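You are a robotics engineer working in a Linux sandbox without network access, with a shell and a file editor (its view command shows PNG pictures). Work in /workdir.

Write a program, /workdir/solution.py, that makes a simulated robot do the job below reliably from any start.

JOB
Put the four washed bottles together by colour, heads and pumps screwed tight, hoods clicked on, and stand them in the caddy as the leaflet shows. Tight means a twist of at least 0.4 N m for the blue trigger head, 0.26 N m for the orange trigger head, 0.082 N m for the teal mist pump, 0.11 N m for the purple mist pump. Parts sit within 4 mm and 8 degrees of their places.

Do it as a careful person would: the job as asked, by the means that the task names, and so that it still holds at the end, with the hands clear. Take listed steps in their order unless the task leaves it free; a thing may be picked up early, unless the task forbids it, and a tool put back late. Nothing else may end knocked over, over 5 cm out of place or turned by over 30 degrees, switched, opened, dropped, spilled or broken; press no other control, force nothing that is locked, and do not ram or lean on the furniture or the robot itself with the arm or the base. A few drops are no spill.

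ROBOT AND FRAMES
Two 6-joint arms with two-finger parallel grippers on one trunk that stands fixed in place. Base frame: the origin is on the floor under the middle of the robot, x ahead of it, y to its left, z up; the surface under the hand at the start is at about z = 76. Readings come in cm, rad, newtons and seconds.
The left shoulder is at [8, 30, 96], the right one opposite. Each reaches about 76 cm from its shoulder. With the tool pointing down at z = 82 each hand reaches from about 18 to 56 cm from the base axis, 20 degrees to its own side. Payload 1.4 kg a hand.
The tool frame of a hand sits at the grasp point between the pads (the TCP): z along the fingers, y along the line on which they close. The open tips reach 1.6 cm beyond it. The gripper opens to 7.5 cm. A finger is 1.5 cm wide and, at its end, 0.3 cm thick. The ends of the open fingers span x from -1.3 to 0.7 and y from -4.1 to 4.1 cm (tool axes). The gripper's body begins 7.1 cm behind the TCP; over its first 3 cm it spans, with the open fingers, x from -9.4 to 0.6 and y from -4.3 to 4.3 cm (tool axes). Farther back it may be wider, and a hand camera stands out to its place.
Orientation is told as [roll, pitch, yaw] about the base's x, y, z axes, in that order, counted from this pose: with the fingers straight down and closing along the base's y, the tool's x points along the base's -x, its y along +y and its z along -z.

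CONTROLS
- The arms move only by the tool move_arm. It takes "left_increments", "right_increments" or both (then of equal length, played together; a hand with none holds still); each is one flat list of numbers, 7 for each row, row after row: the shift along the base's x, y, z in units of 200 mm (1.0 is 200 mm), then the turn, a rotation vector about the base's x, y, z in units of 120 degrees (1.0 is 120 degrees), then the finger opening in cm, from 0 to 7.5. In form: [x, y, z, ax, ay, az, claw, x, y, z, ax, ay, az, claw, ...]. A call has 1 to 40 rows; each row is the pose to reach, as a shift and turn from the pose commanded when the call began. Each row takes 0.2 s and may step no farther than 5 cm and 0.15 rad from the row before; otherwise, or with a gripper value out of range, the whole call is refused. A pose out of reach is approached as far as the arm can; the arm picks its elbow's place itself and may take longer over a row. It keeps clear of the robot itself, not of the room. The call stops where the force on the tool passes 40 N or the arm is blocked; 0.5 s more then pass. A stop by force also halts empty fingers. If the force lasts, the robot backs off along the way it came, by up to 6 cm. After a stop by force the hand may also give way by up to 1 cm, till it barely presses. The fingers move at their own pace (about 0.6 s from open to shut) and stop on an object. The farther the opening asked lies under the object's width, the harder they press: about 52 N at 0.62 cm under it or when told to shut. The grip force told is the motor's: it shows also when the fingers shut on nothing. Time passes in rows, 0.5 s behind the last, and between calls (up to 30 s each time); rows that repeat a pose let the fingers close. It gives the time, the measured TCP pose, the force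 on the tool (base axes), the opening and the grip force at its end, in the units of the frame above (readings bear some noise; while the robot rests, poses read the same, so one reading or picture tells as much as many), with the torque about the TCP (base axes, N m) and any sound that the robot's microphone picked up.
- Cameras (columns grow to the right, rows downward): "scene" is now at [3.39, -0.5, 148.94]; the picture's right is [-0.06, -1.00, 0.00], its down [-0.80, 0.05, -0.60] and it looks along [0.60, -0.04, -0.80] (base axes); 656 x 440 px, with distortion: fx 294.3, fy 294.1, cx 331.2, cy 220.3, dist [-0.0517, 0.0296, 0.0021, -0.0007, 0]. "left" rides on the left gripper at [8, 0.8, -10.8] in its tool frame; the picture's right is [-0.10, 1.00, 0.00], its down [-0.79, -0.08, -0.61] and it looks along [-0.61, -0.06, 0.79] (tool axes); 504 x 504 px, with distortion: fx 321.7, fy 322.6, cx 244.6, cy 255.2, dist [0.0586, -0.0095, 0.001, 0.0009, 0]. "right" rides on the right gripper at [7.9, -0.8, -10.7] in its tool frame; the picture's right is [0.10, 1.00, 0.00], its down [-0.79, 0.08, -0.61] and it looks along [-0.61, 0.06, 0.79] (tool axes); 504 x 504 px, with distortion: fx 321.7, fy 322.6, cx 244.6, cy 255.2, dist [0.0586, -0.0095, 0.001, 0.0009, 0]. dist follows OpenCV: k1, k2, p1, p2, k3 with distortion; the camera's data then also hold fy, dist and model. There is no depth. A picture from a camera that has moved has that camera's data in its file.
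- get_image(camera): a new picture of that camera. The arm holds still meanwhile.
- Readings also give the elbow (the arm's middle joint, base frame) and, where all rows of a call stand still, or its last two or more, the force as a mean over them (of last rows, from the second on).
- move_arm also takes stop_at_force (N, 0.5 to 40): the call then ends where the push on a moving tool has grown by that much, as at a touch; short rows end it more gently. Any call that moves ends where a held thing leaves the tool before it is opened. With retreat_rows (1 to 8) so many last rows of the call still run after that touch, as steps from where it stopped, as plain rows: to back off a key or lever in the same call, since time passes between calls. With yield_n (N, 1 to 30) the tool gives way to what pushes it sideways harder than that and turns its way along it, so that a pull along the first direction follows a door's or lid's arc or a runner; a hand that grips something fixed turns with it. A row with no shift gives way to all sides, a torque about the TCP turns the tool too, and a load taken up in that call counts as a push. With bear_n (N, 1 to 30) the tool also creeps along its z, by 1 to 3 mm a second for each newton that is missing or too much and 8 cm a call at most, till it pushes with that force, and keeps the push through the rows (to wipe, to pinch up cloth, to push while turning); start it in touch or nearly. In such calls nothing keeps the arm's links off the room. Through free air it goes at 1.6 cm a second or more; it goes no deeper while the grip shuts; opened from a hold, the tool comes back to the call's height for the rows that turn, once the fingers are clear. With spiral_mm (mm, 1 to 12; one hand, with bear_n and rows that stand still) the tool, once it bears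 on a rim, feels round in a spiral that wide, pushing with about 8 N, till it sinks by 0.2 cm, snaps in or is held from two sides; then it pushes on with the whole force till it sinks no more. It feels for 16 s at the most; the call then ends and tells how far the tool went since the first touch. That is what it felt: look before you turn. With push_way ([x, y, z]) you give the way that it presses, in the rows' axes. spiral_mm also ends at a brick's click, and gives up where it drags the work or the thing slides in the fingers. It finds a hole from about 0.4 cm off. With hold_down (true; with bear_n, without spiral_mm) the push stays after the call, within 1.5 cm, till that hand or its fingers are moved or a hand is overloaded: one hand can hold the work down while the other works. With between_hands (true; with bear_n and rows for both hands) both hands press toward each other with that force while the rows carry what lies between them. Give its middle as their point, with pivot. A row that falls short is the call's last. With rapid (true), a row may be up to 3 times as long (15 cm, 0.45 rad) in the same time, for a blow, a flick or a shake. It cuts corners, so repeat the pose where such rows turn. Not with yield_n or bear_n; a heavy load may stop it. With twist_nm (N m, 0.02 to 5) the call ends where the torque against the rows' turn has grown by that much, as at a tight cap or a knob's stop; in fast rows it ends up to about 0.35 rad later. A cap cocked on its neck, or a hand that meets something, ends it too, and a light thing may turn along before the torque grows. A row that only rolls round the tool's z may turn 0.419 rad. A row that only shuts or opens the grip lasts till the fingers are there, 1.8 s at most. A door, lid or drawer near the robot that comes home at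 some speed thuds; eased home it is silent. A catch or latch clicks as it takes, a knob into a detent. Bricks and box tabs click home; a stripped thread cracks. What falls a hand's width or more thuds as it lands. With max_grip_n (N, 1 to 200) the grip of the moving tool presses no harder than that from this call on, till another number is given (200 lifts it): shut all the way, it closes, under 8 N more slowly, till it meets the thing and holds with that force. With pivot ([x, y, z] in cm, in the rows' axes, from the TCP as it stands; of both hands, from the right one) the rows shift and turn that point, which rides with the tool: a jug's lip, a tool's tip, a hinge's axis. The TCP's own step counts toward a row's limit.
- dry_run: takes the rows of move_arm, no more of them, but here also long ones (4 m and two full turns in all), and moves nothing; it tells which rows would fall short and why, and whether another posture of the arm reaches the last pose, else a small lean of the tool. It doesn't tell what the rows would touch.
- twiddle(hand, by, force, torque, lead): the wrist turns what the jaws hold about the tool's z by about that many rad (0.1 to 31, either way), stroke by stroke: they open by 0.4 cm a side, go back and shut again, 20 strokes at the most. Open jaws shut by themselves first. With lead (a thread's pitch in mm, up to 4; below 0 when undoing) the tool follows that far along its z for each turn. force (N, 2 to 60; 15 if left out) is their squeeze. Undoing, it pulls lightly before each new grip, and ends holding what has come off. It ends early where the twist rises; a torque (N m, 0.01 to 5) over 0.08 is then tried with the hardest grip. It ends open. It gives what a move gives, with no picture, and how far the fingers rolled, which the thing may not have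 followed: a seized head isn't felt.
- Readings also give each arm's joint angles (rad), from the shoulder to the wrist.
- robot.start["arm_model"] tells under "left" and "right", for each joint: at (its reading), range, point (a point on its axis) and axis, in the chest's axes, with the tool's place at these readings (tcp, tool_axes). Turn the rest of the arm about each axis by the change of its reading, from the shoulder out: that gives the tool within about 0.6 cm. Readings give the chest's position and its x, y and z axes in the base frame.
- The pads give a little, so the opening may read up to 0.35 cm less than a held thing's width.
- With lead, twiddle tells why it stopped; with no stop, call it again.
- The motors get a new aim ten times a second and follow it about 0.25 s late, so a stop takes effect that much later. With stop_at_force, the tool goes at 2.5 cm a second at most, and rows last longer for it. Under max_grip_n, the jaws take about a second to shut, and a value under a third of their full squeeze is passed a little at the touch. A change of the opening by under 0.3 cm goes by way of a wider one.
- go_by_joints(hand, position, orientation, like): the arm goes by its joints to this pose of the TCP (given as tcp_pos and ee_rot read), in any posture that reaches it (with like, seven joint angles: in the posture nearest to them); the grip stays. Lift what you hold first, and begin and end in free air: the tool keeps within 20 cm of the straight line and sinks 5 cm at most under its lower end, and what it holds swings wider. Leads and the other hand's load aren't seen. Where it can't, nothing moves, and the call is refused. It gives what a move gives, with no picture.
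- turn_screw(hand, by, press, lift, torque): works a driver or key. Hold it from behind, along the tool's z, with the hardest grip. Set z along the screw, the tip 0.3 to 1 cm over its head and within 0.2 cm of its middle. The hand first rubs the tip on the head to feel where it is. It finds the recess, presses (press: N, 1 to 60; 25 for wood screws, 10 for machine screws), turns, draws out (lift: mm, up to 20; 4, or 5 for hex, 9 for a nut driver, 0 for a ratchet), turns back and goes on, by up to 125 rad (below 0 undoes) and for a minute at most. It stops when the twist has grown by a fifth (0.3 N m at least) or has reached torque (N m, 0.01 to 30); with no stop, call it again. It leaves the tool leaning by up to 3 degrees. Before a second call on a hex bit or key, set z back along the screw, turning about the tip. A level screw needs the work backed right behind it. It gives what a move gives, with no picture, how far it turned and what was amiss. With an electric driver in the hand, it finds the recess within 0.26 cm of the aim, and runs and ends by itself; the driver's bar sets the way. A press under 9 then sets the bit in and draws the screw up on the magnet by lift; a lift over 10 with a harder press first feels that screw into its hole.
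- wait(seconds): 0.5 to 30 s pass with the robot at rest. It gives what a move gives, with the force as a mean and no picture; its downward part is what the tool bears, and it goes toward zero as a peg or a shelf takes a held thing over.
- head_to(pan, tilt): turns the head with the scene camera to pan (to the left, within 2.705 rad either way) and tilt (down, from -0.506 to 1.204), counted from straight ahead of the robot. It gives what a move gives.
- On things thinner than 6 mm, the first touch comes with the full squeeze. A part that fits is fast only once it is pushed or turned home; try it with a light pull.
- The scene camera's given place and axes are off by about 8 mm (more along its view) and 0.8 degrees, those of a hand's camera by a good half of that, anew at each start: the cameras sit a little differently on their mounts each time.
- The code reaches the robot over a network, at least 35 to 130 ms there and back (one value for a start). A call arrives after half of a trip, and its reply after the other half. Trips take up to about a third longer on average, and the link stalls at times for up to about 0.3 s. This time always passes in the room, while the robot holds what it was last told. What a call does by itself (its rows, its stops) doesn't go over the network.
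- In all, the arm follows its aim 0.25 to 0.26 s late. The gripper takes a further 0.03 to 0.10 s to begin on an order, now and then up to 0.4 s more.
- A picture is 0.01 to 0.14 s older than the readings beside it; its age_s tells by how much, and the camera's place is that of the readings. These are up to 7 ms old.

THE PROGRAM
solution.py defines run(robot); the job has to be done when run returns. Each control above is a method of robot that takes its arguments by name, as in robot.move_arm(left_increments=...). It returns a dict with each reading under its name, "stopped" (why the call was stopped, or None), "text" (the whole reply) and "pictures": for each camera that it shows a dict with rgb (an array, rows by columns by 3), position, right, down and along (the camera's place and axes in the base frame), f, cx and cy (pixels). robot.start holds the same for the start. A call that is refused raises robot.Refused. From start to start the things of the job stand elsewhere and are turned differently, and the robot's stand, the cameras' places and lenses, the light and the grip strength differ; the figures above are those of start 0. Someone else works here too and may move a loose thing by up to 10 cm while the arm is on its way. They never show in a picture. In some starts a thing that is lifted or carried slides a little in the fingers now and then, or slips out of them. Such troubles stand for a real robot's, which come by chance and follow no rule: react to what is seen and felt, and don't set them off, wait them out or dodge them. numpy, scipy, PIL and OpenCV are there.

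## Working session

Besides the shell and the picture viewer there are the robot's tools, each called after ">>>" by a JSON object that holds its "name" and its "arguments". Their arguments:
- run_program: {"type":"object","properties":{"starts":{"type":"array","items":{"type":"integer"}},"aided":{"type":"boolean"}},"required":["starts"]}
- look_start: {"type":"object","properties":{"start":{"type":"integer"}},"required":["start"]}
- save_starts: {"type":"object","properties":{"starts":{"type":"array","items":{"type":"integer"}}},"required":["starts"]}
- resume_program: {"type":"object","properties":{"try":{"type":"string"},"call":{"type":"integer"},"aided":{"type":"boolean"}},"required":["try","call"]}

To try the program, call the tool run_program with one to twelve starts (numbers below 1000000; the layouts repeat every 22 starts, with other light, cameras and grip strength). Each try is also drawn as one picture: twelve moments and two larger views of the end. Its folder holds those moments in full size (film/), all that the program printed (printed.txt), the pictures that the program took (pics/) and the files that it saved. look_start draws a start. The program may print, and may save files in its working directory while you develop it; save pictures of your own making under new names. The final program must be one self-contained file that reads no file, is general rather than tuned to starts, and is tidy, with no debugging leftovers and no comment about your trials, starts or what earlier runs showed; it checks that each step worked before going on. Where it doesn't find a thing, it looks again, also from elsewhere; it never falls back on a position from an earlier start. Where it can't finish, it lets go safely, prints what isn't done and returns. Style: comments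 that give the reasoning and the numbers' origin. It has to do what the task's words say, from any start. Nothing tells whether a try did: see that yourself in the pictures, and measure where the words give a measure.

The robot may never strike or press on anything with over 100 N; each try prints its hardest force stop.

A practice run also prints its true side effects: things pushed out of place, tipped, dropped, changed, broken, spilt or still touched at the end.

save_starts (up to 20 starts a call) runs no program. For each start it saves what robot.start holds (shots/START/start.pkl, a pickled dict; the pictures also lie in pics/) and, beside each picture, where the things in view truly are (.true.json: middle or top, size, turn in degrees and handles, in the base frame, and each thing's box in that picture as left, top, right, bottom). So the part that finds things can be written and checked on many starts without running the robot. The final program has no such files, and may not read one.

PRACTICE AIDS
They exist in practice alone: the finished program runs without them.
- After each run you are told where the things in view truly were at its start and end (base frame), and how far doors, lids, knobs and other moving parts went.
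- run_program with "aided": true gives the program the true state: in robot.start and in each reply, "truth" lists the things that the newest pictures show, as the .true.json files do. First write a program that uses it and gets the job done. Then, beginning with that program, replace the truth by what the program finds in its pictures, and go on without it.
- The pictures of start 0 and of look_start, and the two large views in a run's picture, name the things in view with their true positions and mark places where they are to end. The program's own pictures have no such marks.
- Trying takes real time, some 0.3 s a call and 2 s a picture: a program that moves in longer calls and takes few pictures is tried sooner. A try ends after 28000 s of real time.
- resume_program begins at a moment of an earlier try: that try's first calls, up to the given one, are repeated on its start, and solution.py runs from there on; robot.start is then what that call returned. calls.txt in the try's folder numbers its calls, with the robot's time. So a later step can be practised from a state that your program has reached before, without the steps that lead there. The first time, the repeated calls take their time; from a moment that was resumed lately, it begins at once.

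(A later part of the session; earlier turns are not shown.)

```bash
cd /workdir; wc -l src/*.py dev/*.py; ls runs | tail -20; free -m
```

```text
   251 src/a_geom.py
    58 src/b_arm.py
   145 src/c_models.py
   210 src/d_view.py
    62 src/e_calib.py
   258 src/f_cell.py
   450 src/g_plan.py
   302 src/g_sight.py
   123 src/g_track.py
   149 src/h_hands.py
     4 src/i_shift.py
   206 src/j_screw.py
   130 src/k_job.py
    44 dev/ba.py
     0 dev/brief.py
    72 dev/drv.py
    10 dev/ed.py
    21 dev/err.py
    10 dev/err2.py
    44 dev/err3.py
    89 dev/ex.py
    30 dev/fing.py
    32 dev/fing2.py
    19 dev/fs.py
    47 dev/kin.py
    31 dev/kit.py
    26 dev/kit2.py
    25 dev/kit3.py
    14 dev/leaf.py
    71 dev/lib.py
     9 dev/logs.py
    11 dev/mont.py
    45 dev/parts.py
    26 dev/regall.py
     8 dev/sv.py
    16 dev/t1.py
    23 dev/t2.py
    17 dev/t3.py
    16 dev/t4.py
    25 dev/t5.py
    19 dev/t6.py
    13 dev/t7.py
    11 dev/t8.py
    44 dev/t9.py
    19 dev/top.py
    11 dev/u1.py
     6 dev/u2.py
    10 dev/u3.py
    11 dev/u4.py
    15 dev/u5.py
    26 dev/w1.py
    29 dev/w2.py
    13 dev/w3.py
    26 dev/w4.py
    10 dev/w5.py
    15 dev/w6.py
  3407 total
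020_start4
020_start5
020_start6
021_start10
021_start12
021_start13
021_start14
021_start7
021_start8
021_start9
022_start11
022_start16
022_start17
022_start18
022_start19
022_start20
022_start21
023_start13
023_start15
023_start20
               total        used        free      shared  buff/cache   available
Mem:            3984         318        3700          13         178        3665
Swap:              0           0           0
```

```bash
cd /workdir; cat src/a_geom.py src/b_arm.py src/c_models.py
```

```text
import itertools
from functools import cached_property, lru_cache

import cv2
import numpy as np
from scipy.spatial import ConvexHull
from scipy.spatial.transform import Rotation

cv2.setNumThreads(1)
RNG = np.random.default_rng(0)
DEG = np.pi / 180
UP = np.array([0.0, 0.0, 1.0])
norm = np.linalg.norm


class Failed(Exception):
    """A step did not work; the caller looks again and tries anew."""


# ---------------------------------------------------------------------------------------------
# Poses are 4 x 4 matrices in cm. Most helpers also take stacks of them.
# ---------------------------------------------------------------------------------------------

def unit(v):
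    v = np.asarray(v, float)
    return v / np.maximum(norm(v, axis=-1, keepdims=True), 1e-9)


def rot(vector):
    vector = np.asarray(vector, float)
    return Rotation.from_rotvec(vector.reshape(-1, 3)).as_matrix().reshape(vector.shape + (3,))


def rotvec(R):
    return Rotation.from_matrix(R.reshape(-1, 3, 3)).as_rotvec().reshape(R.shape[:-1])


def pose(p=(0, 0, 0), R=np.eye(3)):
    p, R = np.asarray(p, float), np.asarray(R, float)
    T = np.zeros(np.broadcast_shapes(p.shape[:-1], R.shape[:-2]) + (4, 4))
    T[..., :3, :3], T[..., :3, 3], T[..., 3, 3] = R, p, 1
    return T


def spin(axis, angle):
    """The pose that turns by angle about coordinate axis 0, 1 or 2."""
    angle = np.asarray(angle, float)
    T = np.zeros(angle.shape + (4, 4))
    i, j = (axis + 1) % 3, (axis + 2) % 3
    T[..., axis, axis] = T[..., 3, 3] = 1
    T[..., i, i] = T[..., j, j] = np.cos(angle)
    T[..., j, i], T[..., i, j] = np.sin(angle), -np.sin(angle)
    return T


def inv(T):
    R = np.swapaxes(T[..., :3, :3], -1, -2)
    return pose(-(R @ T[..., :3, 3:])[..., 0], R)


def carry(T, points):
    """Points of a body at pose T, in the frame that T is given in."""
    return points @ np.swapaxes(T[..., :3, :3], -1, -2) + T[..., None, :3, 3]


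def at(T, point):
    return T[..., :3, :3] @ np.asarray(point, float) + T[..., :3, 3]


def shifted(T, by):
    return pose(by) @ T


def nudged(T, step, pivot):
    """T after a shift step[:3] and a turn step[3:] about pivot, both in the outer frame's axes."""
    R = rot(step[..., 3:])
    return pose(pivot + step[..., :3] - (R @ pivot[..., None])[..., 0], R) @ T


def step_between(A, B, pivot):
    """The step with which nudged() takes A to B."""
    D = B @ inv(A)
    return np.concatenate([at(D, pivot) - pivot, rotvec(D[..., :3, :3])], -1)


def blend(A, B, parts):
    """Poses on the straight way from A to B."""
    pivot = A[:3, 3]
    return nudged(A, np.outer(parts, step_between(A, B, pivot)), pivot)


def swing(a, b):
    """The shortest rotation that takes direction a to b."""
    axis = np.cross(a, b)
    return rot(unit(axis) * np.arctan2(norm(axis, axis=-1), np.sum(a * b, -1))[..., None])


def angle(a, b):
    return np.arccos(np.clip(np.sum(unit(a) * unit(b), -1), -1, 1))


def wrap(a):
    return (a + np.pi) % (2 * np.pi) - np.pi


def spread(shift, turn):
    """Covariance of a step from its standard deviations in cm and degrees."""
    return np.diag(np.r_[np.ones(3) * shift, np.ones(3) * turn * DEG] ** 2)


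# ---------------------------------------------------------------------------------------------
# Shapes are unions of convex solids. The same model serves for collision tests, for what hides
# what, and for the outlines that are matched with the pictures.
# ---------------------------------------------------------------------------------------------

def box(xs, ys, zs):
    return np.array(list(itertools.product(xs, ys, zs)), float)


def ring(radius, z, centre=(0, 0), sides=20):
    a = np.arange(sides) * 2 * np.pi / sides
    return np.c_[centre[0] + radius * np.cos(a), centre[1] + radius * np.sin(a), np.full(sides, z)]


def lathe(profile, centre=(0, 0), sides=20):
    return np.vstack([ring(r, z, centre, sides) for r, z in profile])


def slab(outline, half_width):
    """An (x, z) outline drawn out to both sides along y."""
    return np.array([(x, y, z) for x, z in outline for y in (-half_width, half_width)], float)


def plate(xs, ys, zs, corner):
    """A box with rounded upright corners."""
    centres = itertools.product((xs[0] + corner, xs[1] - corner), (ys[0] + corner, ys[1] - corner))
    return np.vstack([ring(corner, z, c, 12) for c in centres for z in zs])


class Solid:
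    def __init__(self, points, paint=''):
        hull = ConvexHull(points)
        self.paint, self.corners = paint, points[hull.vertices]
        self.low, self.high = points.min(0), points.max(0)
        self.planes = np.unique(hull.equations.round(4) + 0.0, axis=0)
        self.triangles, normals = points[hull.simplices], hull.equations[:, :3]
        self.edges = []  # both ends, then the normals of both faces
        for face, others in enumerate(hull.neighbors):
            for k, other in enumerate(others):
                if face < other and normals[face] @ normals[other] < 0.9999:
                    ends = np.delete(self.triangles[face], k, 0)
                    self.edges.append([*ends, normals[face], normals[other]])

    def gap(self, points):
        """Distance to the solid, below zero inside. Off a corner it errs on the near side."""
        outside = norm(np.maximum(np.maximum(self.low - points, points - self.high), 0), axis=1)
        faces = (points @ self.planes[:, :3].T + self.planes[:, 3]).max(1)
        return np.where(faces > 0, np.maximum(faces, outside), faces)

    def entry(self, eye, rays, grow):
        """The multiple of each ray at which it enters the solid, or infinity."""
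        found = np.full(len(rays), np.inf)
        middle = (self.low + self.high) / 2 - eye
        radius = norm(self.high - self.low) / 2 + abs(grow)
        near = np.flatnonzero(middle @ middle - (unit(rays) @ middle) ** 2 < radius ** 2)
        slope = rays[near] @ self.planes[:, :3].T
        slope[slope == 0] = 1e-9
        t = (grow - self.planes[:, :3] @ eye - self.planes[:, 3]) / slope
        enter = np.where(slope < 0, t, -np.inf).max(1)
        leave = np.where(slope > 0, t, np.inf).min(1)
        found[near] = np.where((enter < leave) & (enter > 0), enter, np.inf)
        return found

    def skin(self, spacing):
        """Points about evenly spread over the surface, corners first."""
        dense = [self.corners]
        for a, b, c in self.triangles:
            n = int(2 * max(norm(b - a), norm(c - a), norm(c - b)) / spacing) + 2
            u, v = np.mgrid[0:1:n * 1j, 0:1:n * 1j].reshape(2, -1, 1)
            dense.append((a + u * (b - a) + v * (c - a))[(u + v)[:, 0] < 1.001])
        dense = np.vstack(dense)
        return dense[np.sort(np.unique(np.round(dense / spacing), axis=0, return_index=True)[1])]


class Shape:
    def __init__(self, solids, marks=()):
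        """marks are closed lines on an upward face, such as a hole's rim."""
        self.solids = solids
        edges, paints = [], []
        for solid in filter(lambda s: s.paint, solids):
            # Where two solids of one paint butt, nothing shows.
            a, b, n1, n2 = np.array(solid.edges).transpose(1, 0, 2)
            shown = np.ones(len(a), bool)
            for other in solids:
                if other is not solid and other.paint == solid.paint:
                    for way in (1, -1):
                        shown &= other.gap((a + b) / 2 + 0.03 * way * unit(n1 - n2)) > -0.005
            edges += list(itertools.compress(solid.edges, shown))
            paints += [solid.paint] * shown.sum()
        for line in marks:
            edges += [[a, b, UP, UP] for a, b in zip(line, np.roll(line, 1, 0))]
            paints += ['mark'] * len(line)
        self.edges, self.paints = np.array(edges).reshape(-1, 4, 3), np.array(paints)
        bend = np.sum(self.edges[:, 2] * self.edges[:, 3], 1)
        self.sharp = (bend < np.cos(55 * DEG)) | (self.paints == 'mark')
        self.corners = np.vstack([s.corners for s in solids])
        self.low, self.high = self.corners.min(0), self.corners.max(0)
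        bulk = np.vstack([s.corners for s in solids if s.paint != 'tube'])
        self.centre = (bulk.min(0) + bulk.max(0)) / 2 * UP

    def gap(self, T, points, reach=3.0):
        """Distance of each point from the shape at pose T, capped at reach."""
        found = np.full(len(points), float(reach))
        outer = carry(T, self.corners)
        near = np.flatnonzero(within(points, outer.min(0) - reach, outer.max(0) + reach))
        local = carry(inv(T), points[near])
        for solid in self.solids if len(near) else ():
            inside = within(local, solid.low - reach, solid.high + reach)
            found[near[inside]] = np.minimum(found[near[inside]], solid.gap(local[inside]))
        return found

    def entry(self, T, eye, rays, grow=0.0):
        eye, rays = at(inv(T), eye), rays @ T[:3, :3]
        return np.min([s.entry(eye, rays, grow) for s in self.solids], 0)

    def outline(self, eye, step):
        """Points on the silhouette and the creases that face eye, step rad apart as it sees them,
        with their edge's direction, the way out of the solid and the paint inside the edge."""
        a, b, n1, n2 = self.edges.transpose(1, 0, 2)
        faces1, faces2 = np.sum(n1 * (eye - a), 1) > 0, np.sum(n2 * (eye - a), 1) > 0
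        rim = faces1 != faces2
        span = np.where(rim | (self.sharp & faces1), angle(a - eye, b - eye), 0)
        ends = np.cumsum(span)
        stops = np.arange(step / 2, ends[-1], step)
        i = np.searchsorted(ends, stops)
        part = 1 - (ends[i] - stops) / span[i]
        far_a, far_b = norm(a[i] - eye, axis=1), norm(b[i] - eye, axis=1)
        part = (part * far_a / (part * far_a + (1 - part) * far_b))[:, None]
        return (a[i] + part * (b[i] - a[i]), unit(b[i] - a[i]), n1[i] + n2[i],
                np.where(rim[i], self.paints[i], 'crease'))

    @lru_cache(None)
    def skin(self, spacing):
        return np.vstack([s.skin(spacing) for s in self.solids])


def within(points, low, high):
    inside = (points[:, 2] > low[2]) & (points[:, 2] < high[2])
    for k in (0, 1):
        inside &= (points[:, k] > low[k]) & (points[:, k] < high[k])
    return inside


# ---------------------------------------------------------------------------------------------
# Arm kinematics. Lengths and joint ranges are those of robot.start["arm_model"]; the joint that
# cannot move is left out. A yaw joint carries three parallel pitch joints, then a side bend and
# a roll whose axes meet in the wrist point, so the inverse has a closed form.
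# ---------------------------------------------------------------------------------------------

SIDE = {'left': 1, 'right': -1}
OTHER = {'left': 'right', 'right': 'left'}
JOINT_LOW = np.array([-2.583, -1.536, 0.035, -1.536, 0.035, -2.059])
JOINT_HIGH = np.array([3.019, 2.059, 3.054, 1.536, 3.107, 2.059])
UPPER_ARM, FOREARM, FOREARM_KINK, WRIST_LINK = 26.4, 25.22, 0.2402, 7.39
WRIST = np.array([-4.37, 0, -16.66])  # the wrist point in the tool frame
TOOL_DOWN = np.diag([-1.0, 1, -1, 1])


def chain(hand, q):
    """Shoulder, elbow, last pitch joint and wrist point, and the tool's pose."""
    q, s = np.moveaxis(np.asarray(q, float), -1, 0), SIDE[hand]
    azimuth, pitch = -s * q[0], q[1] + q[2] + q[3]

    def link(length, a):
        return length * np.stack([np.sin(a) * np.cos(azimuth), np.sin(a) * np.sin(azimuth), np.cos(a)], -1)
    links = [link(2, np.pi / 2 + 0 * pitch) + [6, 30 * s, 96], link(UPPER_ARM, q[1]),
             link(FOREARM, q[1] + q[2] - FOREARM_KINK), link(WRIST_LINK, pitch)]
    joints = np.cumsum(np.stack(links, -2), -2)
    T = spin(2, azimuth) @ spin(1, pitch - np.pi) @ spin(0, s * (q[4] - np.pi / 2)) @ spin(2, s * q[5]) @ TOOL_DOWN
    T[..., :3, 3] = joints[..., 3, :] - T[..., :3, :3] @ WRIST
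    return joints, T


def forward(hand, q):
    return chain(hand, q)[1]


def inverse(hand, T):
    """Joint angles for a tool pose. Out of reach, the elbow comes out beyond its range."""
    s = SIDE[hand]
    x, y, h = np.moveaxis(at(T, WRIST) - [6, 30 * s, 96], -1, 0)
    azimuth = np.arctan2(y, x)
    local = spin(2, -azimuth) @ T
    pitch = np.arctan2(local[..., 0, 2], local[..., 2, 2]) % (2 * np.pi)
    bend = np.arcsin(np.clip(local[..., 1, 2], -1, 1))
    rest = spin(0, -bend) @ spin(1, np.pi - pitch) @ local @ TOOL_DOWN
    r, h = np.hypot(x, y) - 2 - WRIST_LINK * np.sin(pitch), h - WRIST_LINK * np.cos(pitch)
    fold = (r * r + h * h - UPPER_ARM ** 2 - FOREARM ** 2) / (2 * UPPER_ARM * FOREARM)
    elbow = np.arccos(np.clip(fold, -1, 1))
    shoulder = np.arctan2(r, h) - np.arctan2(FOREARM * np.sin(elbow), UPPER_ARM + FOREARM * np.cos(elbow))
    elbow = np.where(fold < 1, elbow + FOREARM_KINK, -fold)
    return np.stack([-s * azimuth, shoulder, elbow, pitch - shoulder - elbow, np.pi / 2 + s * bend,
                     s * np.arctan2(rest[..., 1, 0], rest[..., 0, 0])], -1)


def leeway(q):
    """How far, in rad, a posture is from a joint's end, a straight elbow or the wrist's dead point."""
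    ends = np.minimum(q - JOINT_LOW, JOINT_HIGH - q).min(-1)
    return np.minimum(ends, np.minimum((q[..., 2] - FOREARM_KINK - 0.1) * 0.6, 1.4 - abs(q[..., 4] - np.pi / 2)))


# ---------------------------------------------------------------------------------------------
# The robot's own shape, in the tool frame, as measured in pictures of it.
# ---------------------------------------------------------------------------------------------

def finger(side):
    """One finger with its inner face at y = 0. A section is z, then the spans in x and y."""
    sections = [box(xs, np.multiply(ys, side), [z]) for z, xs, ys in (
        (1.40, (-0.60, 0.68), (-0.03, 0.22)), (-1.42, (-2.94, 0.80), (0.05, 0.63)),
        (-5.07, (-5.96, 0.82), (0.16, 2.13)), (-5.9, (-7.4, 0.82), (0.2, 2.4)), (-8.5, (-9.5, 0.82), (0.2, 2.4)))]
    shape = Shape([Solid(np.vstack(sections[0:2]), 'dark'), Solid(np.vstack(sections[1:3]), 'dark'),
                   Solid(np.vstack(sections[2:]))])
    shape.sharp[:] = False  # black on black: only the silhouette shows
    return shape


FINGERS = {side: finger(side) for side in (1, -1)}
PALM = Shape([Solid(box((-9.4, 0.9), (-4.4, 4.4), (-9.3, -6.3))),
              Solid(lathe([(3.0, -20), (3.0, -9)], WRIST[:2], 12))])
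MOUNT = {hand: pose([7.96, 0.79 * s, -10.73]) @ spin(2, 0.0997 * s) @ spin(1, -0.6575) @ spin(2, np.pi / 2)
         for hand, s in SIDE.items()}
CAMERA_BODY = {hand: Shape([Solid(carry(MOUNT[hand], box((-1.4, 1.4), (-1.4, 1.4), (-1.7, 0.6)))),
                            Solid(box((-2, 7.5), (-1.2, 1.2), (-11.7, -10.3)))]) for hand in SIDE}


def fingers(T, opening):
    return [(shape, T @ pose([0, side * opening / 2, 0])) for side, shape in FINGERS.items()]


# ---------------------------------------------------------------------------------------------
# The furniture of the job, in the kit frame: the origin lies on the floor under the caddy's
# middle. Mat, racks, leaflet and tray keep their places round the caddy. Sizes are measured
# from pictures, to about half a millimetre.
# ---------------------------------------------------------------------------------------------

BENCH_TOP, MAT_TOP, CADDY_FLOOR, CADDY_TOP = 76.0, 76.6, 77.4, 80.2
MAT_X, MAT_Y = (-17, 13), (-38, 38)
BENCH_X, BENCH_Y = (-20.5, 51), (-78, 62)
# The leaflet's order from left to right, with each hole's y and radius.
HOLES = {'blue': (10.2, 2.9), 'teal': (2.8, 2.0), 'purple': (-2.8, 1.7), 'orange': (-10.2, 2.65)}


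def rack(xs, ys, top):
    legs = [Solid(box(xs, (y - 0.2, y + 0.2), (MAT_TOP, top - 0.4)), 'leg') for y in (ys[0] + 0.45, ys[1] - 0.45)]
    return Shape([Solid(plate(xs, ys, (top - 0.4, top), 0.4), 'grey')] + legs)


CADDY = Shape([Solid(plate((-4.12, 4.12), (-14, 14), (CADDY_TOP - 0.05, CADDY_TOP), 0.8), 'white'),
               Solid(box((-4.0, 4.0), (-13.7, 13.7), (MAT_TOP, CADDY_TOP - 0.05)))],
              [ring(radius, CADDY_TOP, (0, y), 32) for y, radius in HOLES.values()])
PUMP_RACK = rack((-6.2, -1.8), (-30, -17), 84.4)
HEAD_RACK = rack((4.3, 8.7), (-36, -16), 86.6)
MAT = Shape([Solid(box(MAT_X, MAT_Y, (MAT_TOP - 0.05, MAT_TOP)), 'mat')])
LEAFLET = Shape([Solid(slab([(14.3, 76.7), (29.3, 102.7), (29.35, 102.65), (14.35, 76.65)], 21.1) - [0, 15, 0], 'white'),
                 Solid(slab([(14.5, 76), (29.3, 102), (33.7, 76)], 20.8) - [0, 15, 0])])
TRAY_POSE = pose([21.7, -54.3, 0]) @ spin(2, 3 * DEG)
TRAY_RIM = Shape([Solid(plate((-12.15, 12.15), (-16.7, 16.7), (77.92, 77.97), 2.3), 'tray')])
TRAY = Shape([Solid(box(xs, ys, (BENCH_TOP, top))) for xs, ys, top in (
    ((-12.1, -11.2), (-16.5, 16.5), 78), ((11.2, 12.1), (-16.5, 16.5), 78), ((-12, 12), (-16.7, -15.7), 78),
    ((-12, 12), (15.7, 16.7), 78), ((-12, 12), (-16.5, 16.5), 76.3))])
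BENCH = Shape([Solid(box(BENCH_X, BENCH_Y, (BENCH_TOP - 0.05, BENCH_TOP)), 'bench')])
HOME = np.eye(4)
FURNITURE = [(shape, HOME) for shape in (CADDY, PUMP_RACK, HEAD_RACK, LEAFLET)]
LANDMARKS = FURNITURE + [(MAT, HOME), (BENCH, HOME), (TRAY_RIM, TRAY_POSE)]
# Sponge, basin, funnel, soap, beaker and brush as generous drums, then the wall and the side table.
CLUTTER = [(Shape([Solid(lathe([(radius, BENCH_TOP), (radius, BENCH_TOP + height)], (x, y), 10))]), HOME)
           for x, y, radius, height in ((20.5, 53, 6.3, 3.5), (43, 47, 14, 11), (36, 11, 4.5, 10),
                                        (46, 21.5, 4.5, 17), (47, -56, 4.5, 11), (46, -69, 6, 5))]
CLUTTER += [(Shape([Solid(box(*spans))]), HOME) for spans in (((51, 70), (-99, 99), (70, 170)),
                                                              ((-20, 20), (62, 99), (70, 88)))]
FIXTURES = FURNITURE + CLUTTER + [(TRAY, TRAY_POSE)]


def ground(points, border=0.0):
    """Height of the mat or the bench under points."""
    x, y = points[..., 0], points[..., 1]
    on_mat = (x > MAT_X[0] - border) & (x < MAT_X[1] + border) & (abs(y) < MAT_Y[1] + border)
    return np.where(on_mat, MAT_TOP, BENCH_TOP)


def in_caddy(T):
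    return CADDY.gap(HOME, T[None, :3, 3] + 0.5 * UP)[0] < 0


# ---------------------------------------------------------------------------------------------
# The parts. Each has its z along its axis, from a bottle's bottom or the lower rim of a collar
# or hood; a trigger head's nozzle points along its x.
# ---------------------------------------------------------------------------------------------

# Profile as (radius, z), then the neck's radius and the height of its lip.
BODIES = {
    'blue': ([(2.3, 0), (2.82, 0.5), (2.82, 4.9), (2.73, 6.5), (2.19, 8.3), (1.43, 10.3)], 1.21, 11.75),
    'orange': ([(2.03, 0), (2.56, 0.5), (2.56, 4.9), (2.46, 6.5), (2.08, 8.3), (1.39, 10.25)], 1.21, 11.75),
    'teal': ([(1.53, 0), (1.91, 0.4), (1.91, 6.1), (1.76, 6.6), (1.3, 7.1), (0.8, 7.5)], 0.74, 8.85),
    'purple': ([(1.23, 0), (1.62, 0.4), (1.62, 6.05), (1.56, 6.6), (1.23, 7.1), (0.8, 7.5)], 0.74, 8.85)}
CLOSURE = {'teal': 'pump', 'purple': 'pump', 'blue': 'head', 'orange': 'head'}
TUBE = {'pump': 6.8, 'head': 9.1}
SEAT = {'pump': 7.72, 'head': 10.25}  # a tight collar's lower rim above the bottle's bottom
LOOSE = {'pump': 8.1, 'head': 10.9}  # the same before the thread takes
STARTED = {'pump': 7.92, 'head': 10.65}  # and after half a turn
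HOOD_SEAT = SEAT['pump'] + 1.42


def pieces(kind, colour):
    """A part's solids as (points, paint), and its handles as (what, lowest z, highest z, width)."""
    if kind == 'body':
        profile, neck, lip = BODIES[colour]
        return ([(lathe(profile), colour), (lathe([(neck, profile[-1][1]), (neck, lip)]), colour)],
                [('body', 0.6, 6.3, 2 * profile[1][0]), ('neck', profile[-1][1] + 0.1, lip, 2 * neck)])
    if kind == 'hood':
        return [(lathe([(1.09, 0), (1.09, 2.33)]), colour)], [('hood', 0, 2.33, 2.18)]
    if kind == 'pump':
        return ([(lathe([(1.17, 0), (1.17, 1.32), (1.05, 1.44)]), colour),
                 (lathe([(0.9, 1.44), (0.9, 1.76), (0.57, 1.93)]), 'white'),
                 (lathe([(0.57, 1.93), (0.57, 3.2)], sides=12), 'white'),
                 (lathe([(0.15, -TUBE[kind]), (0.15, 0)], sides=8), 'tube')],
                [('collar', 0, 1.35, 2.34)])
    shroud = [(-3.26, 3.75), (-3.23, 4.21), (-1.21, 5.16), (3.55, 5.16), (3.55, 4.12), (0.5, 3.56), (-1.5, 3.5)]
    knee = [(2.99, 2.1), (2.45, 2.0)]
    return ([(lathe([(1.66, 0), (1.66, 1.57), (1.51, 1.72)]), colour),
             (lathe([(1.06, 1.72), (0.95, 3.12)], sides=14), 'white'), (slab(shroud, 0.88), 'white'),
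             (box((3.55, 4.5), (-0.61, 0.61), (4.22, 5.14)), colour),
             (slab([(2.21, 3.8), (3.1, 3.8)] + knee, 0.5), colour),
             (slab(knee + [(3.06, 0.99), (4.05, 0.23), (4.27, 0.45)], 0.5), colour),
             (lathe([(0.2, -TUBE[kind]), (0.2, 0)], sides=8), 'tube')],
            [('collar', 0, 1.6, 3.32), ('shroud', 3.6, 5.16, 1.76), ('tube', -TUBE[kind], -0.5, 0.4)])


@lru_cache(None)
def model(colour, kinds, tight):
    """The shape of one part, or of a bottle with further parts on it, with its handles."""
    solids, handles, marks = [], [], []
    for k, kind in enumerate(kinds):
        z = (SEAT if tight else STARTED).get(kind, HOOD_SEAT) if k else 0
        own, grips = pieces(kind, colour)
        hidden = (('tube',) if k else ()) + (('white',) if 'hood' in kinds else ())
        solids += [Solid(points + z * UP, paint) for points, paint in own if paint not in hidden]
        handles += [(what, low + z, high + z, width) for what, low, high, width in grips
                    if len(kinds) == 1 or what in ('body', 'collar', 'shroud')]
    if kinds == ('body',):
        marks = [ring(BODIES[colour][1] - 0.06, BODIES[colour][2])]
    shape = Shape(solids, marks)
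    shape.handles, shape.round = handles, 'head' not in kinds
    return shape
```

```bash
cd /workdir; cat src/d_view.py src/e_calib.py
```

```text
# ---------------------------------------------------------------------------------------------
# Pictures, and fitting a shape's outline to them
# ---------------------------------------------------------------------------------------------

def camera_pose(picture):
    u, _, v = np.linalg.svd(np.c_[picture['right'], picture['down'], picture['along']])
    return pose(picture['position'], u @ v)


def sample(image, uv):
    """Bilinear values of an image at a 2-D array of pixel places."""
    return cv2.remap(image, uv.astype(np.float32), None, cv2.INTER_LINEAR, borderMode=cv2.BORDER_REPLICATE)


def lookup(image, uv):
    """Nearest values of an image at any array of pixel places; the border counts for all beyond."""
    u = np.clip(uv[..., 0] + 0.5, 0, image.shape[1] - 1).astype(np.int32)
    v = np.clip(uv[..., 1] + 0.5, 0, image.shape[0] - 1).astype(np.int32)
    return image[v, u]


def chroma(rgb):
    """Red against green, blue against both, and brightness; as logarithms, so shade hardly tells."""
    r, g, b = np.moveaxis(np.log(rgb + 12), -1, 0)
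    return np.stack([r - g, b - (r + g) / 2, (r + g + b) / 3], -1)


def ramp(x, low, high):
    return np.clip((x - low) / (high - low), 0, 1)


# The mat is the reference against each camera's colour cast; white lies this far from it. Round
# white, each colour has its hue and the saturation at which it parts from tray, rack and mat.
WHITE = np.float32([-0.12, 0.19, 0])
HUES = {'teal': (158, 0.2), 'blue': (113, 0.28), 'purple': (66, 0.18), 'orange': (-50, 0.45)}


class View:
    """An undistorted picture with its camera's pose."""

    def __init__(self, picture, camera):
        self.pose, self.f = camera, picture['f']
        self.centre = np.array([picture['cx'], picture['cy']])
        lens = np.array([[self.f, 0, picture['cx']], [0, picture['fy'], picture['cy']], [0, 0, 1]])
        ideal = lens.copy()
        ideal[1, 1] = self.f
        self.size = np.array(picture['rgb'].shape[1::-1])
        maps = cv2.initUndistortRectifyMap(lens, np.array(picture['dist'], float), None, ideal,
                                           tuple(self.size), cv2.CV_32FC1)
        self.rgb = cv2.remap(np.float32(picture['rgb']), *maps, cv2.INTER_LINEAR, borderMode=cv2.BORDER_REPLICATE)
        # Logarithms make an edge equally strong in light and in shade. Colour counts more than
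        # brightness, since shadows change only the latter.
        r, g, b = cv2.split(np.log(cv2.GaussianBlur(self.rgb, (0, 0), 0.7) + 30))
        self.tones = cv2.merge([(r + g + b) / 3, 1.3 * (r - g), 1.3 * (b - (r + g) / 2)])
        # A patch of pure black is no part of the room, and its border is no edge.
        self.lit = cv2.erode(np.uint8(cv2.blur(self.rgb.max(2), (9, 9)) > 2.5), np.ones((21, 21))) > 0
        self.robot, self.cache = [], {}  # robot: (shape, pose in the camera's frame) of what it saw of itself

    def project(self, points):
        local = carry(inv(self.pose), points)
        depth = np.maximum(local[..., 2], 1e-3)
        return local[..., :2] / depth[..., None] * self.f + self.centre, depth

    def rays(self, uv):
        return np.c_[(uv - self.centre) / self.f, np.ones(len(uv))] @ self.pose[:3, :3].T

    def shows(self, points, blockers, border=4):
        """Which points lie in the picture with nothing in front of them."""
        uv, depth = self.project(points)
        seen = (depth > 2) & (uv > border).all(1) & (uv < self.size - border).all(1) & lookup(self.lit, uv)
        eye = self.pose[:3, 3]
        for shape, T, grow in blockers + [(s, self.pose @ T, grow) for s, T, grow in self.robot]:
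            i = np.flatnonzero(seen)
            seen[i] = shape.entry(T, eye, points[i] - eye, grow) > 1
        return seen

    def find_mat(self, blockers, otherwise):
        """The mat's chroma in this picture, if enough of it shows."""
        points = box(np.arange(-16, 13, 1.5), np.arange(-37, 38, 1.5), [MAT_TOP])
        points = points[self.shows(points, blockers)]
        self.mat = np.median(chroma(lookup(self.rgb, self.project(points)[0])), 0) if len(points) > 60 else otherwise
        return self.mat

    @cached_property
    def tints(self):
        return np.float32(chroma(cv2.GaussianBlur(self.rgb, (0, 0), 0.8)) - self.mat - WHITE)

    def paint(self, colour):
        """How surely each pixel has that colour, from 0 to 1."""
        if colour not in self.cache:
            (x, y, light), (hue, least) = cv2.split(self.tints), HUES[colour]
            self.cache[colour] = (ramp(abs(wrap(np.arctan2(y, x) - hue * DEG)), 30 * DEG, 17 * DEG)
                                  * ramp(np.hypot(x, y), least - 0.06, least + 0.06) * ramp(light, -1.7, -1.4))
        return self.cache[colour]

    def edge_field(self, blur):
        """Thinned edges as complex numbers of twice their normal's angle, blurred. Matched with an
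        outline's direction it is about 1 on an edge and averages out in print and other clutter."""
        if 'edges' not in self.cache:
            gx, gy = (cv2.Sobel(self.tones, cv2.CV_32F, *d, scale=1 / 8) for d in ((1, 0), (0, 1)))
            field = np.dstack([(gx * gx - gy * gy).sum(2), 2 * (gx * gy).sum(2)])
            power = cv2.magnitude(field[..., 0], field[..., 1]) + 1e-9
            strength = np.sqrt(power)
            ridge = np.clip((strength - 0.75 * cv2.blur(strength, (7, 7))) / (strength + 0.02), 0, 1)
            self.cache['edges'] = field * (ridge / power)[..., None]
        if blur not in self.cache:
            field = cv2.GaussianBlur(self.cache['edges'], (0, 0), blur) * (1.6 * blur)
            field /= np.maximum(1, cv2.magnitude(field[..., 0], field[..., 1]))[..., None]
            field[[0, -1]] = field[:, [0, -1]] = 0
            self.cache[blur] = field[..., 0] + 1j * field[..., 1]
        return self.cache[blur]


class Trace:
    """The visible outline of some shapes in one view, and how it moves when they take a step."""

    def __init__(self, view, parts, pivot, blockers, pixels):
        self.view, eye, found = view, view.pose[:3, 3], []
        for shape, T in parts:
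            points, along, out, paints = shape.outline(at(inv(T), eye), pixels / view.f)
            found.append((carry(T, points), along @ T[:3, :3].T, out @ T[:3, :3].T, paints))
        points, along, out, paints = map(np.concatenate, zip(*found))
        seen = view.shows(points, [(s, T, -0.03) for s, T in parts] + blockers)
        self.share = seen.mean() if len(seen) else 0
        self.points, self.along, out, self.paints = points[seen], along[seen], out[seen], paints[seen]
        self.uv, depth = view.project(self.points)
        R = view.pose[:3, :3].T
        lens = (view.f * R[:2] - (self.uv - view.centre)[:, :, None] * R[2]) / depth[:, None, None]
        self.motion = np.concatenate([lens, np.cross((self.points - pivot)[:, None], lens)], 2)
        normal = unit((lens @ self.along[..., None])[:, ::-1, 0] * [1, -1])
        self.normal = normal * np.where(np.sum(normal * (lens @ out[..., None])[..., 0], 1) < 0, -1, 1)[:, None]
        self.slope = (self.normal[:, None] @ self.motion)[:, 0]

    def match(self, steps, blur):
        """Summed edge support for each of many trial steps."""
        uv = self.uv + (steps @ self.motion.reshape(-1, 6).T).reshape(len(steps), -1, 2)
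        way = (self.normal[:, 0] - 1j * self.normal[:, 1]).astype(np.complex64) ** 2
        return (lookup(self.view.edge_field(blur), uv) @ way).real

    def profiles(self, reach):
        """Edge likelihood along each point's normal, in half pixels."""
        offsets = np.arange(-reach - 0.5, reach + 0.6, 0.5)
        uv = self.uv[:, None] + offsets[:, None] * self.normal[:, None]
        aside = 1.2 * self.normal[:, None, ::-1] * [1, -1]
        tones = sum(sample(self.view.tones, uv + k * aside) for k in (-1, 0, 1)) / 3
        change = norm(tones[:, 2:] - tones[:, :-2], axis=2)
        crest = (change / cv2.dilate(change, np.ones((1, 9))).clip(1e-6)) ** 4
        return offsets[1:-1], crest * change ** 2 / (change ** 2 + 0.03 ** 2)


class Fit:
    """Moves parts (shapes with poses) as one body till their outline lies on the views' edges.

    cover is the covariance of the first guess, as a step about pivot. A wide one starts with a
    random search on blurred edges; the last stages settle to a fraction of a pixel. The results
    are move (the rigid correction), weight (its inverse covariance from the pictures alone),
    count (outline points in view) and support (the share of them that found an edge).
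    """

    def __init__(self, views, parts, pivot, cover, blockers=(), pixels=5):
        self.views, self.parts, self.pivot, self.pixels = views, parts, pivot, pixels
        self.blockers, self.prior = list(blockers), np.linalg.inv(cover)
        self.move, self.weight, self.count, self.support = np.eye(4), np.zeros((6, 6)), 0, 0.0
        if self.trace():
            self.search(cover)
        for widths in ((3, 2, 1.5), (1.5, 1, 0.8, 0.8)):
            if self.trace():
                self.settle(widths)

    def trace(self):
        self.step = step_between(np.eye(4), self.move, self.pivot)
        self.here = at(self.move, self.pivot)
        parts = [(shape, self.move @ T) for shape, T in self.parts]
        self.traces = [Trace(v, parts, self.here, self.blockers, self.pixels) for v in self.views]
        self.traces = [t for t in self.traces if len(t.uv) > 5]
        self.count = sum(len(t.uv) for t in self.traces)
        return self.count > 10

    def search(self, cover):
        slope = np.vstack([t.slope for t in self.traces])
        mean = np.zeros(6)
        for _ in range(8):
            pixels = np.sqrt(np.mean(np.sum(slope @ cover * slope, 1)))
            if pixels < 1.3:
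                break
            blur = 8 if pixels > 16 else 4 if pixels > 6 else 2
            steps = mean + RNG.normal(size=(400, 6)) @ np.linalg.cholesky(cover).T
            steps[0] = mean
            # Neighbouring points err together, so the whole outline counts as 150 witnesses at most.
            score = sum(t.match(steps, blur) for t in self.traces) * min(1, 150 / self.count)
            best = steps[np.argsort(0.5 * np.sum(steps @ self.prior * steps, 1) - score)[:20]]
            mean, cover = (best[0] + best[:8].mean(0)) / 2, 0.6 * np.cov(best.T) + 0.15 * cover
        self.move = nudged(self.move, mean, self.here)

    def settle(self, widths):
        offsets, likely = zip(*(t.profiles(2.5 * widths[0] + 1) for t in self.traces))
        offsets, likely = offsets[0], np.vstack(likely)
        slope, step = np.vstack([t.slope for t in self.traces]), np.zeros(6)
        for width in np.repeat(widths, 2):
            pull = likely * np.exp(-0.5 * ((offsets - (slope @ step)[:, None]) / width) ** 2)
            total = pull.sum(1) + 1e-9
            trust = (total / (total + 0.6)) ** 2 * min(1, 150 / self.count) / width ** 2
            self.weight = slope.T * trust @ slope
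            step = np.linalg.solve(self.weight + self.prior,
                                   slope.T @ (trust * (pull @ offsets) / total) - self.prior @ self.step)
        self.found = total > 0.7
        self.support = self.found.mean()
        self.move = nudged(self.move, step, self.here)


# ---------------------------------------------------------------------------------------------
# Where a hand truly is. The readings are off by degrees, mostly as if each joint's zero were
# wrong, so a Kalman filter learns those offsets from every picture that shows the furniture.
# ---------------------------------------------------------------------------------------------

class Calibration:
    """The state: joint offsets, a step of the arm's foot, a step of the tool, and the joints'
    play, which is forgotten as they move on. The spreads are those seen over many postures."""

    PLAY = 0.13 * DEG

    def __init__(self, hand, base):
        self.hand, self.base, self.mount = hand, base, MOUNT[hand]
        self.state, self.last = np.zeros(24), np.zeros(6)
        self.cover = np.diag(np.r_[[1.4 * DEG] * 4, [2 * DEG] * 2, [1.1] * 3, [0.5 * DEG] * 3,
                                   [0.06] * 3, [0.25 * DEG] * 3, [self.PLAY] * 6] ** 2)
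        # Whatever the offsets, the fingertips are read nearly right in the middle of the workspace.
        q = inverse(hand, pose([40, 25 * SIDE[hand], 88]) @ TOOL_DOWN)
        self.learn(q, self.tool(q), np.linalg.inv(spread([0.9, 0.9, 0.6], 30)), self.tool(q)[:3, 3])

    def frames(self, state):
        return nudged(self.base, state[6:12], at(self.base, [40, 15 * SIDE[self.hand], 90])), \
            nudged(HOME, state[12:18], np.zeros(3)), state[:6] + state[18:]

    def tool(self, q, state=None):
        foot, tip, offsets = self.frames(self.state if state is None else state)
        return foot @ forward(self.hand, q + offsets) @ tip

    def body(self, q):
        """The places of the joints and the tool's pose, for one posture or many."""
        foot, tip, offsets = self.frames(self.state)
        joints, T = chain(self.hand, q + offsets)
        return carry(foot, joints), foot @ T @ tip

    def posture(self, T):
        """The joint readings at which the tool truly is at T."""
        foot, tip, offsets = self.frames(self.state)
        return inverse(self.hand, inv(foot) @ T @ inv(tip)) - offsets

    def moved_to(self, q):
        keep = np.r_[np.ones(18), np.exp(-abs(q - self.last) / 0.15)]
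        self.state, self.last = self.state * keep, q
        self.cover = self.cover * np.outer(keep, keep) + np.diag((1 - keep ** 2) * self.PLAY ** 2)

    def slope(self, q, pivot):
        T = self.tool(q)
        trials = np.array([self.tool(q, self.state + 1e-4 * e) for e in np.eye(24)])
        return step_between(T, trials, pivot).T / 1e-4

    def doubt(self, q, pivot):
        """Covariance of the tool's pose, as a step about pivot."""
        slope = self.slope(q, pivot)
        return slope @ self.cover @ slope.T

    def learn(self, q, T, weight, pivot):
        slope = self.slope(q, pivot)
        gain = self.cover @ slope.T @ np.linalg.inv(weight @ slope @ self.cover @ slope.T + np.eye(6)) @ weight
        self.state = self.state + gain @ step_between(self.tool(q), T, pivot)
        self.cover = self.cover - gain @ slope @ self.cover
        self.cover = (self.cover + self.cover.T) / 2
```

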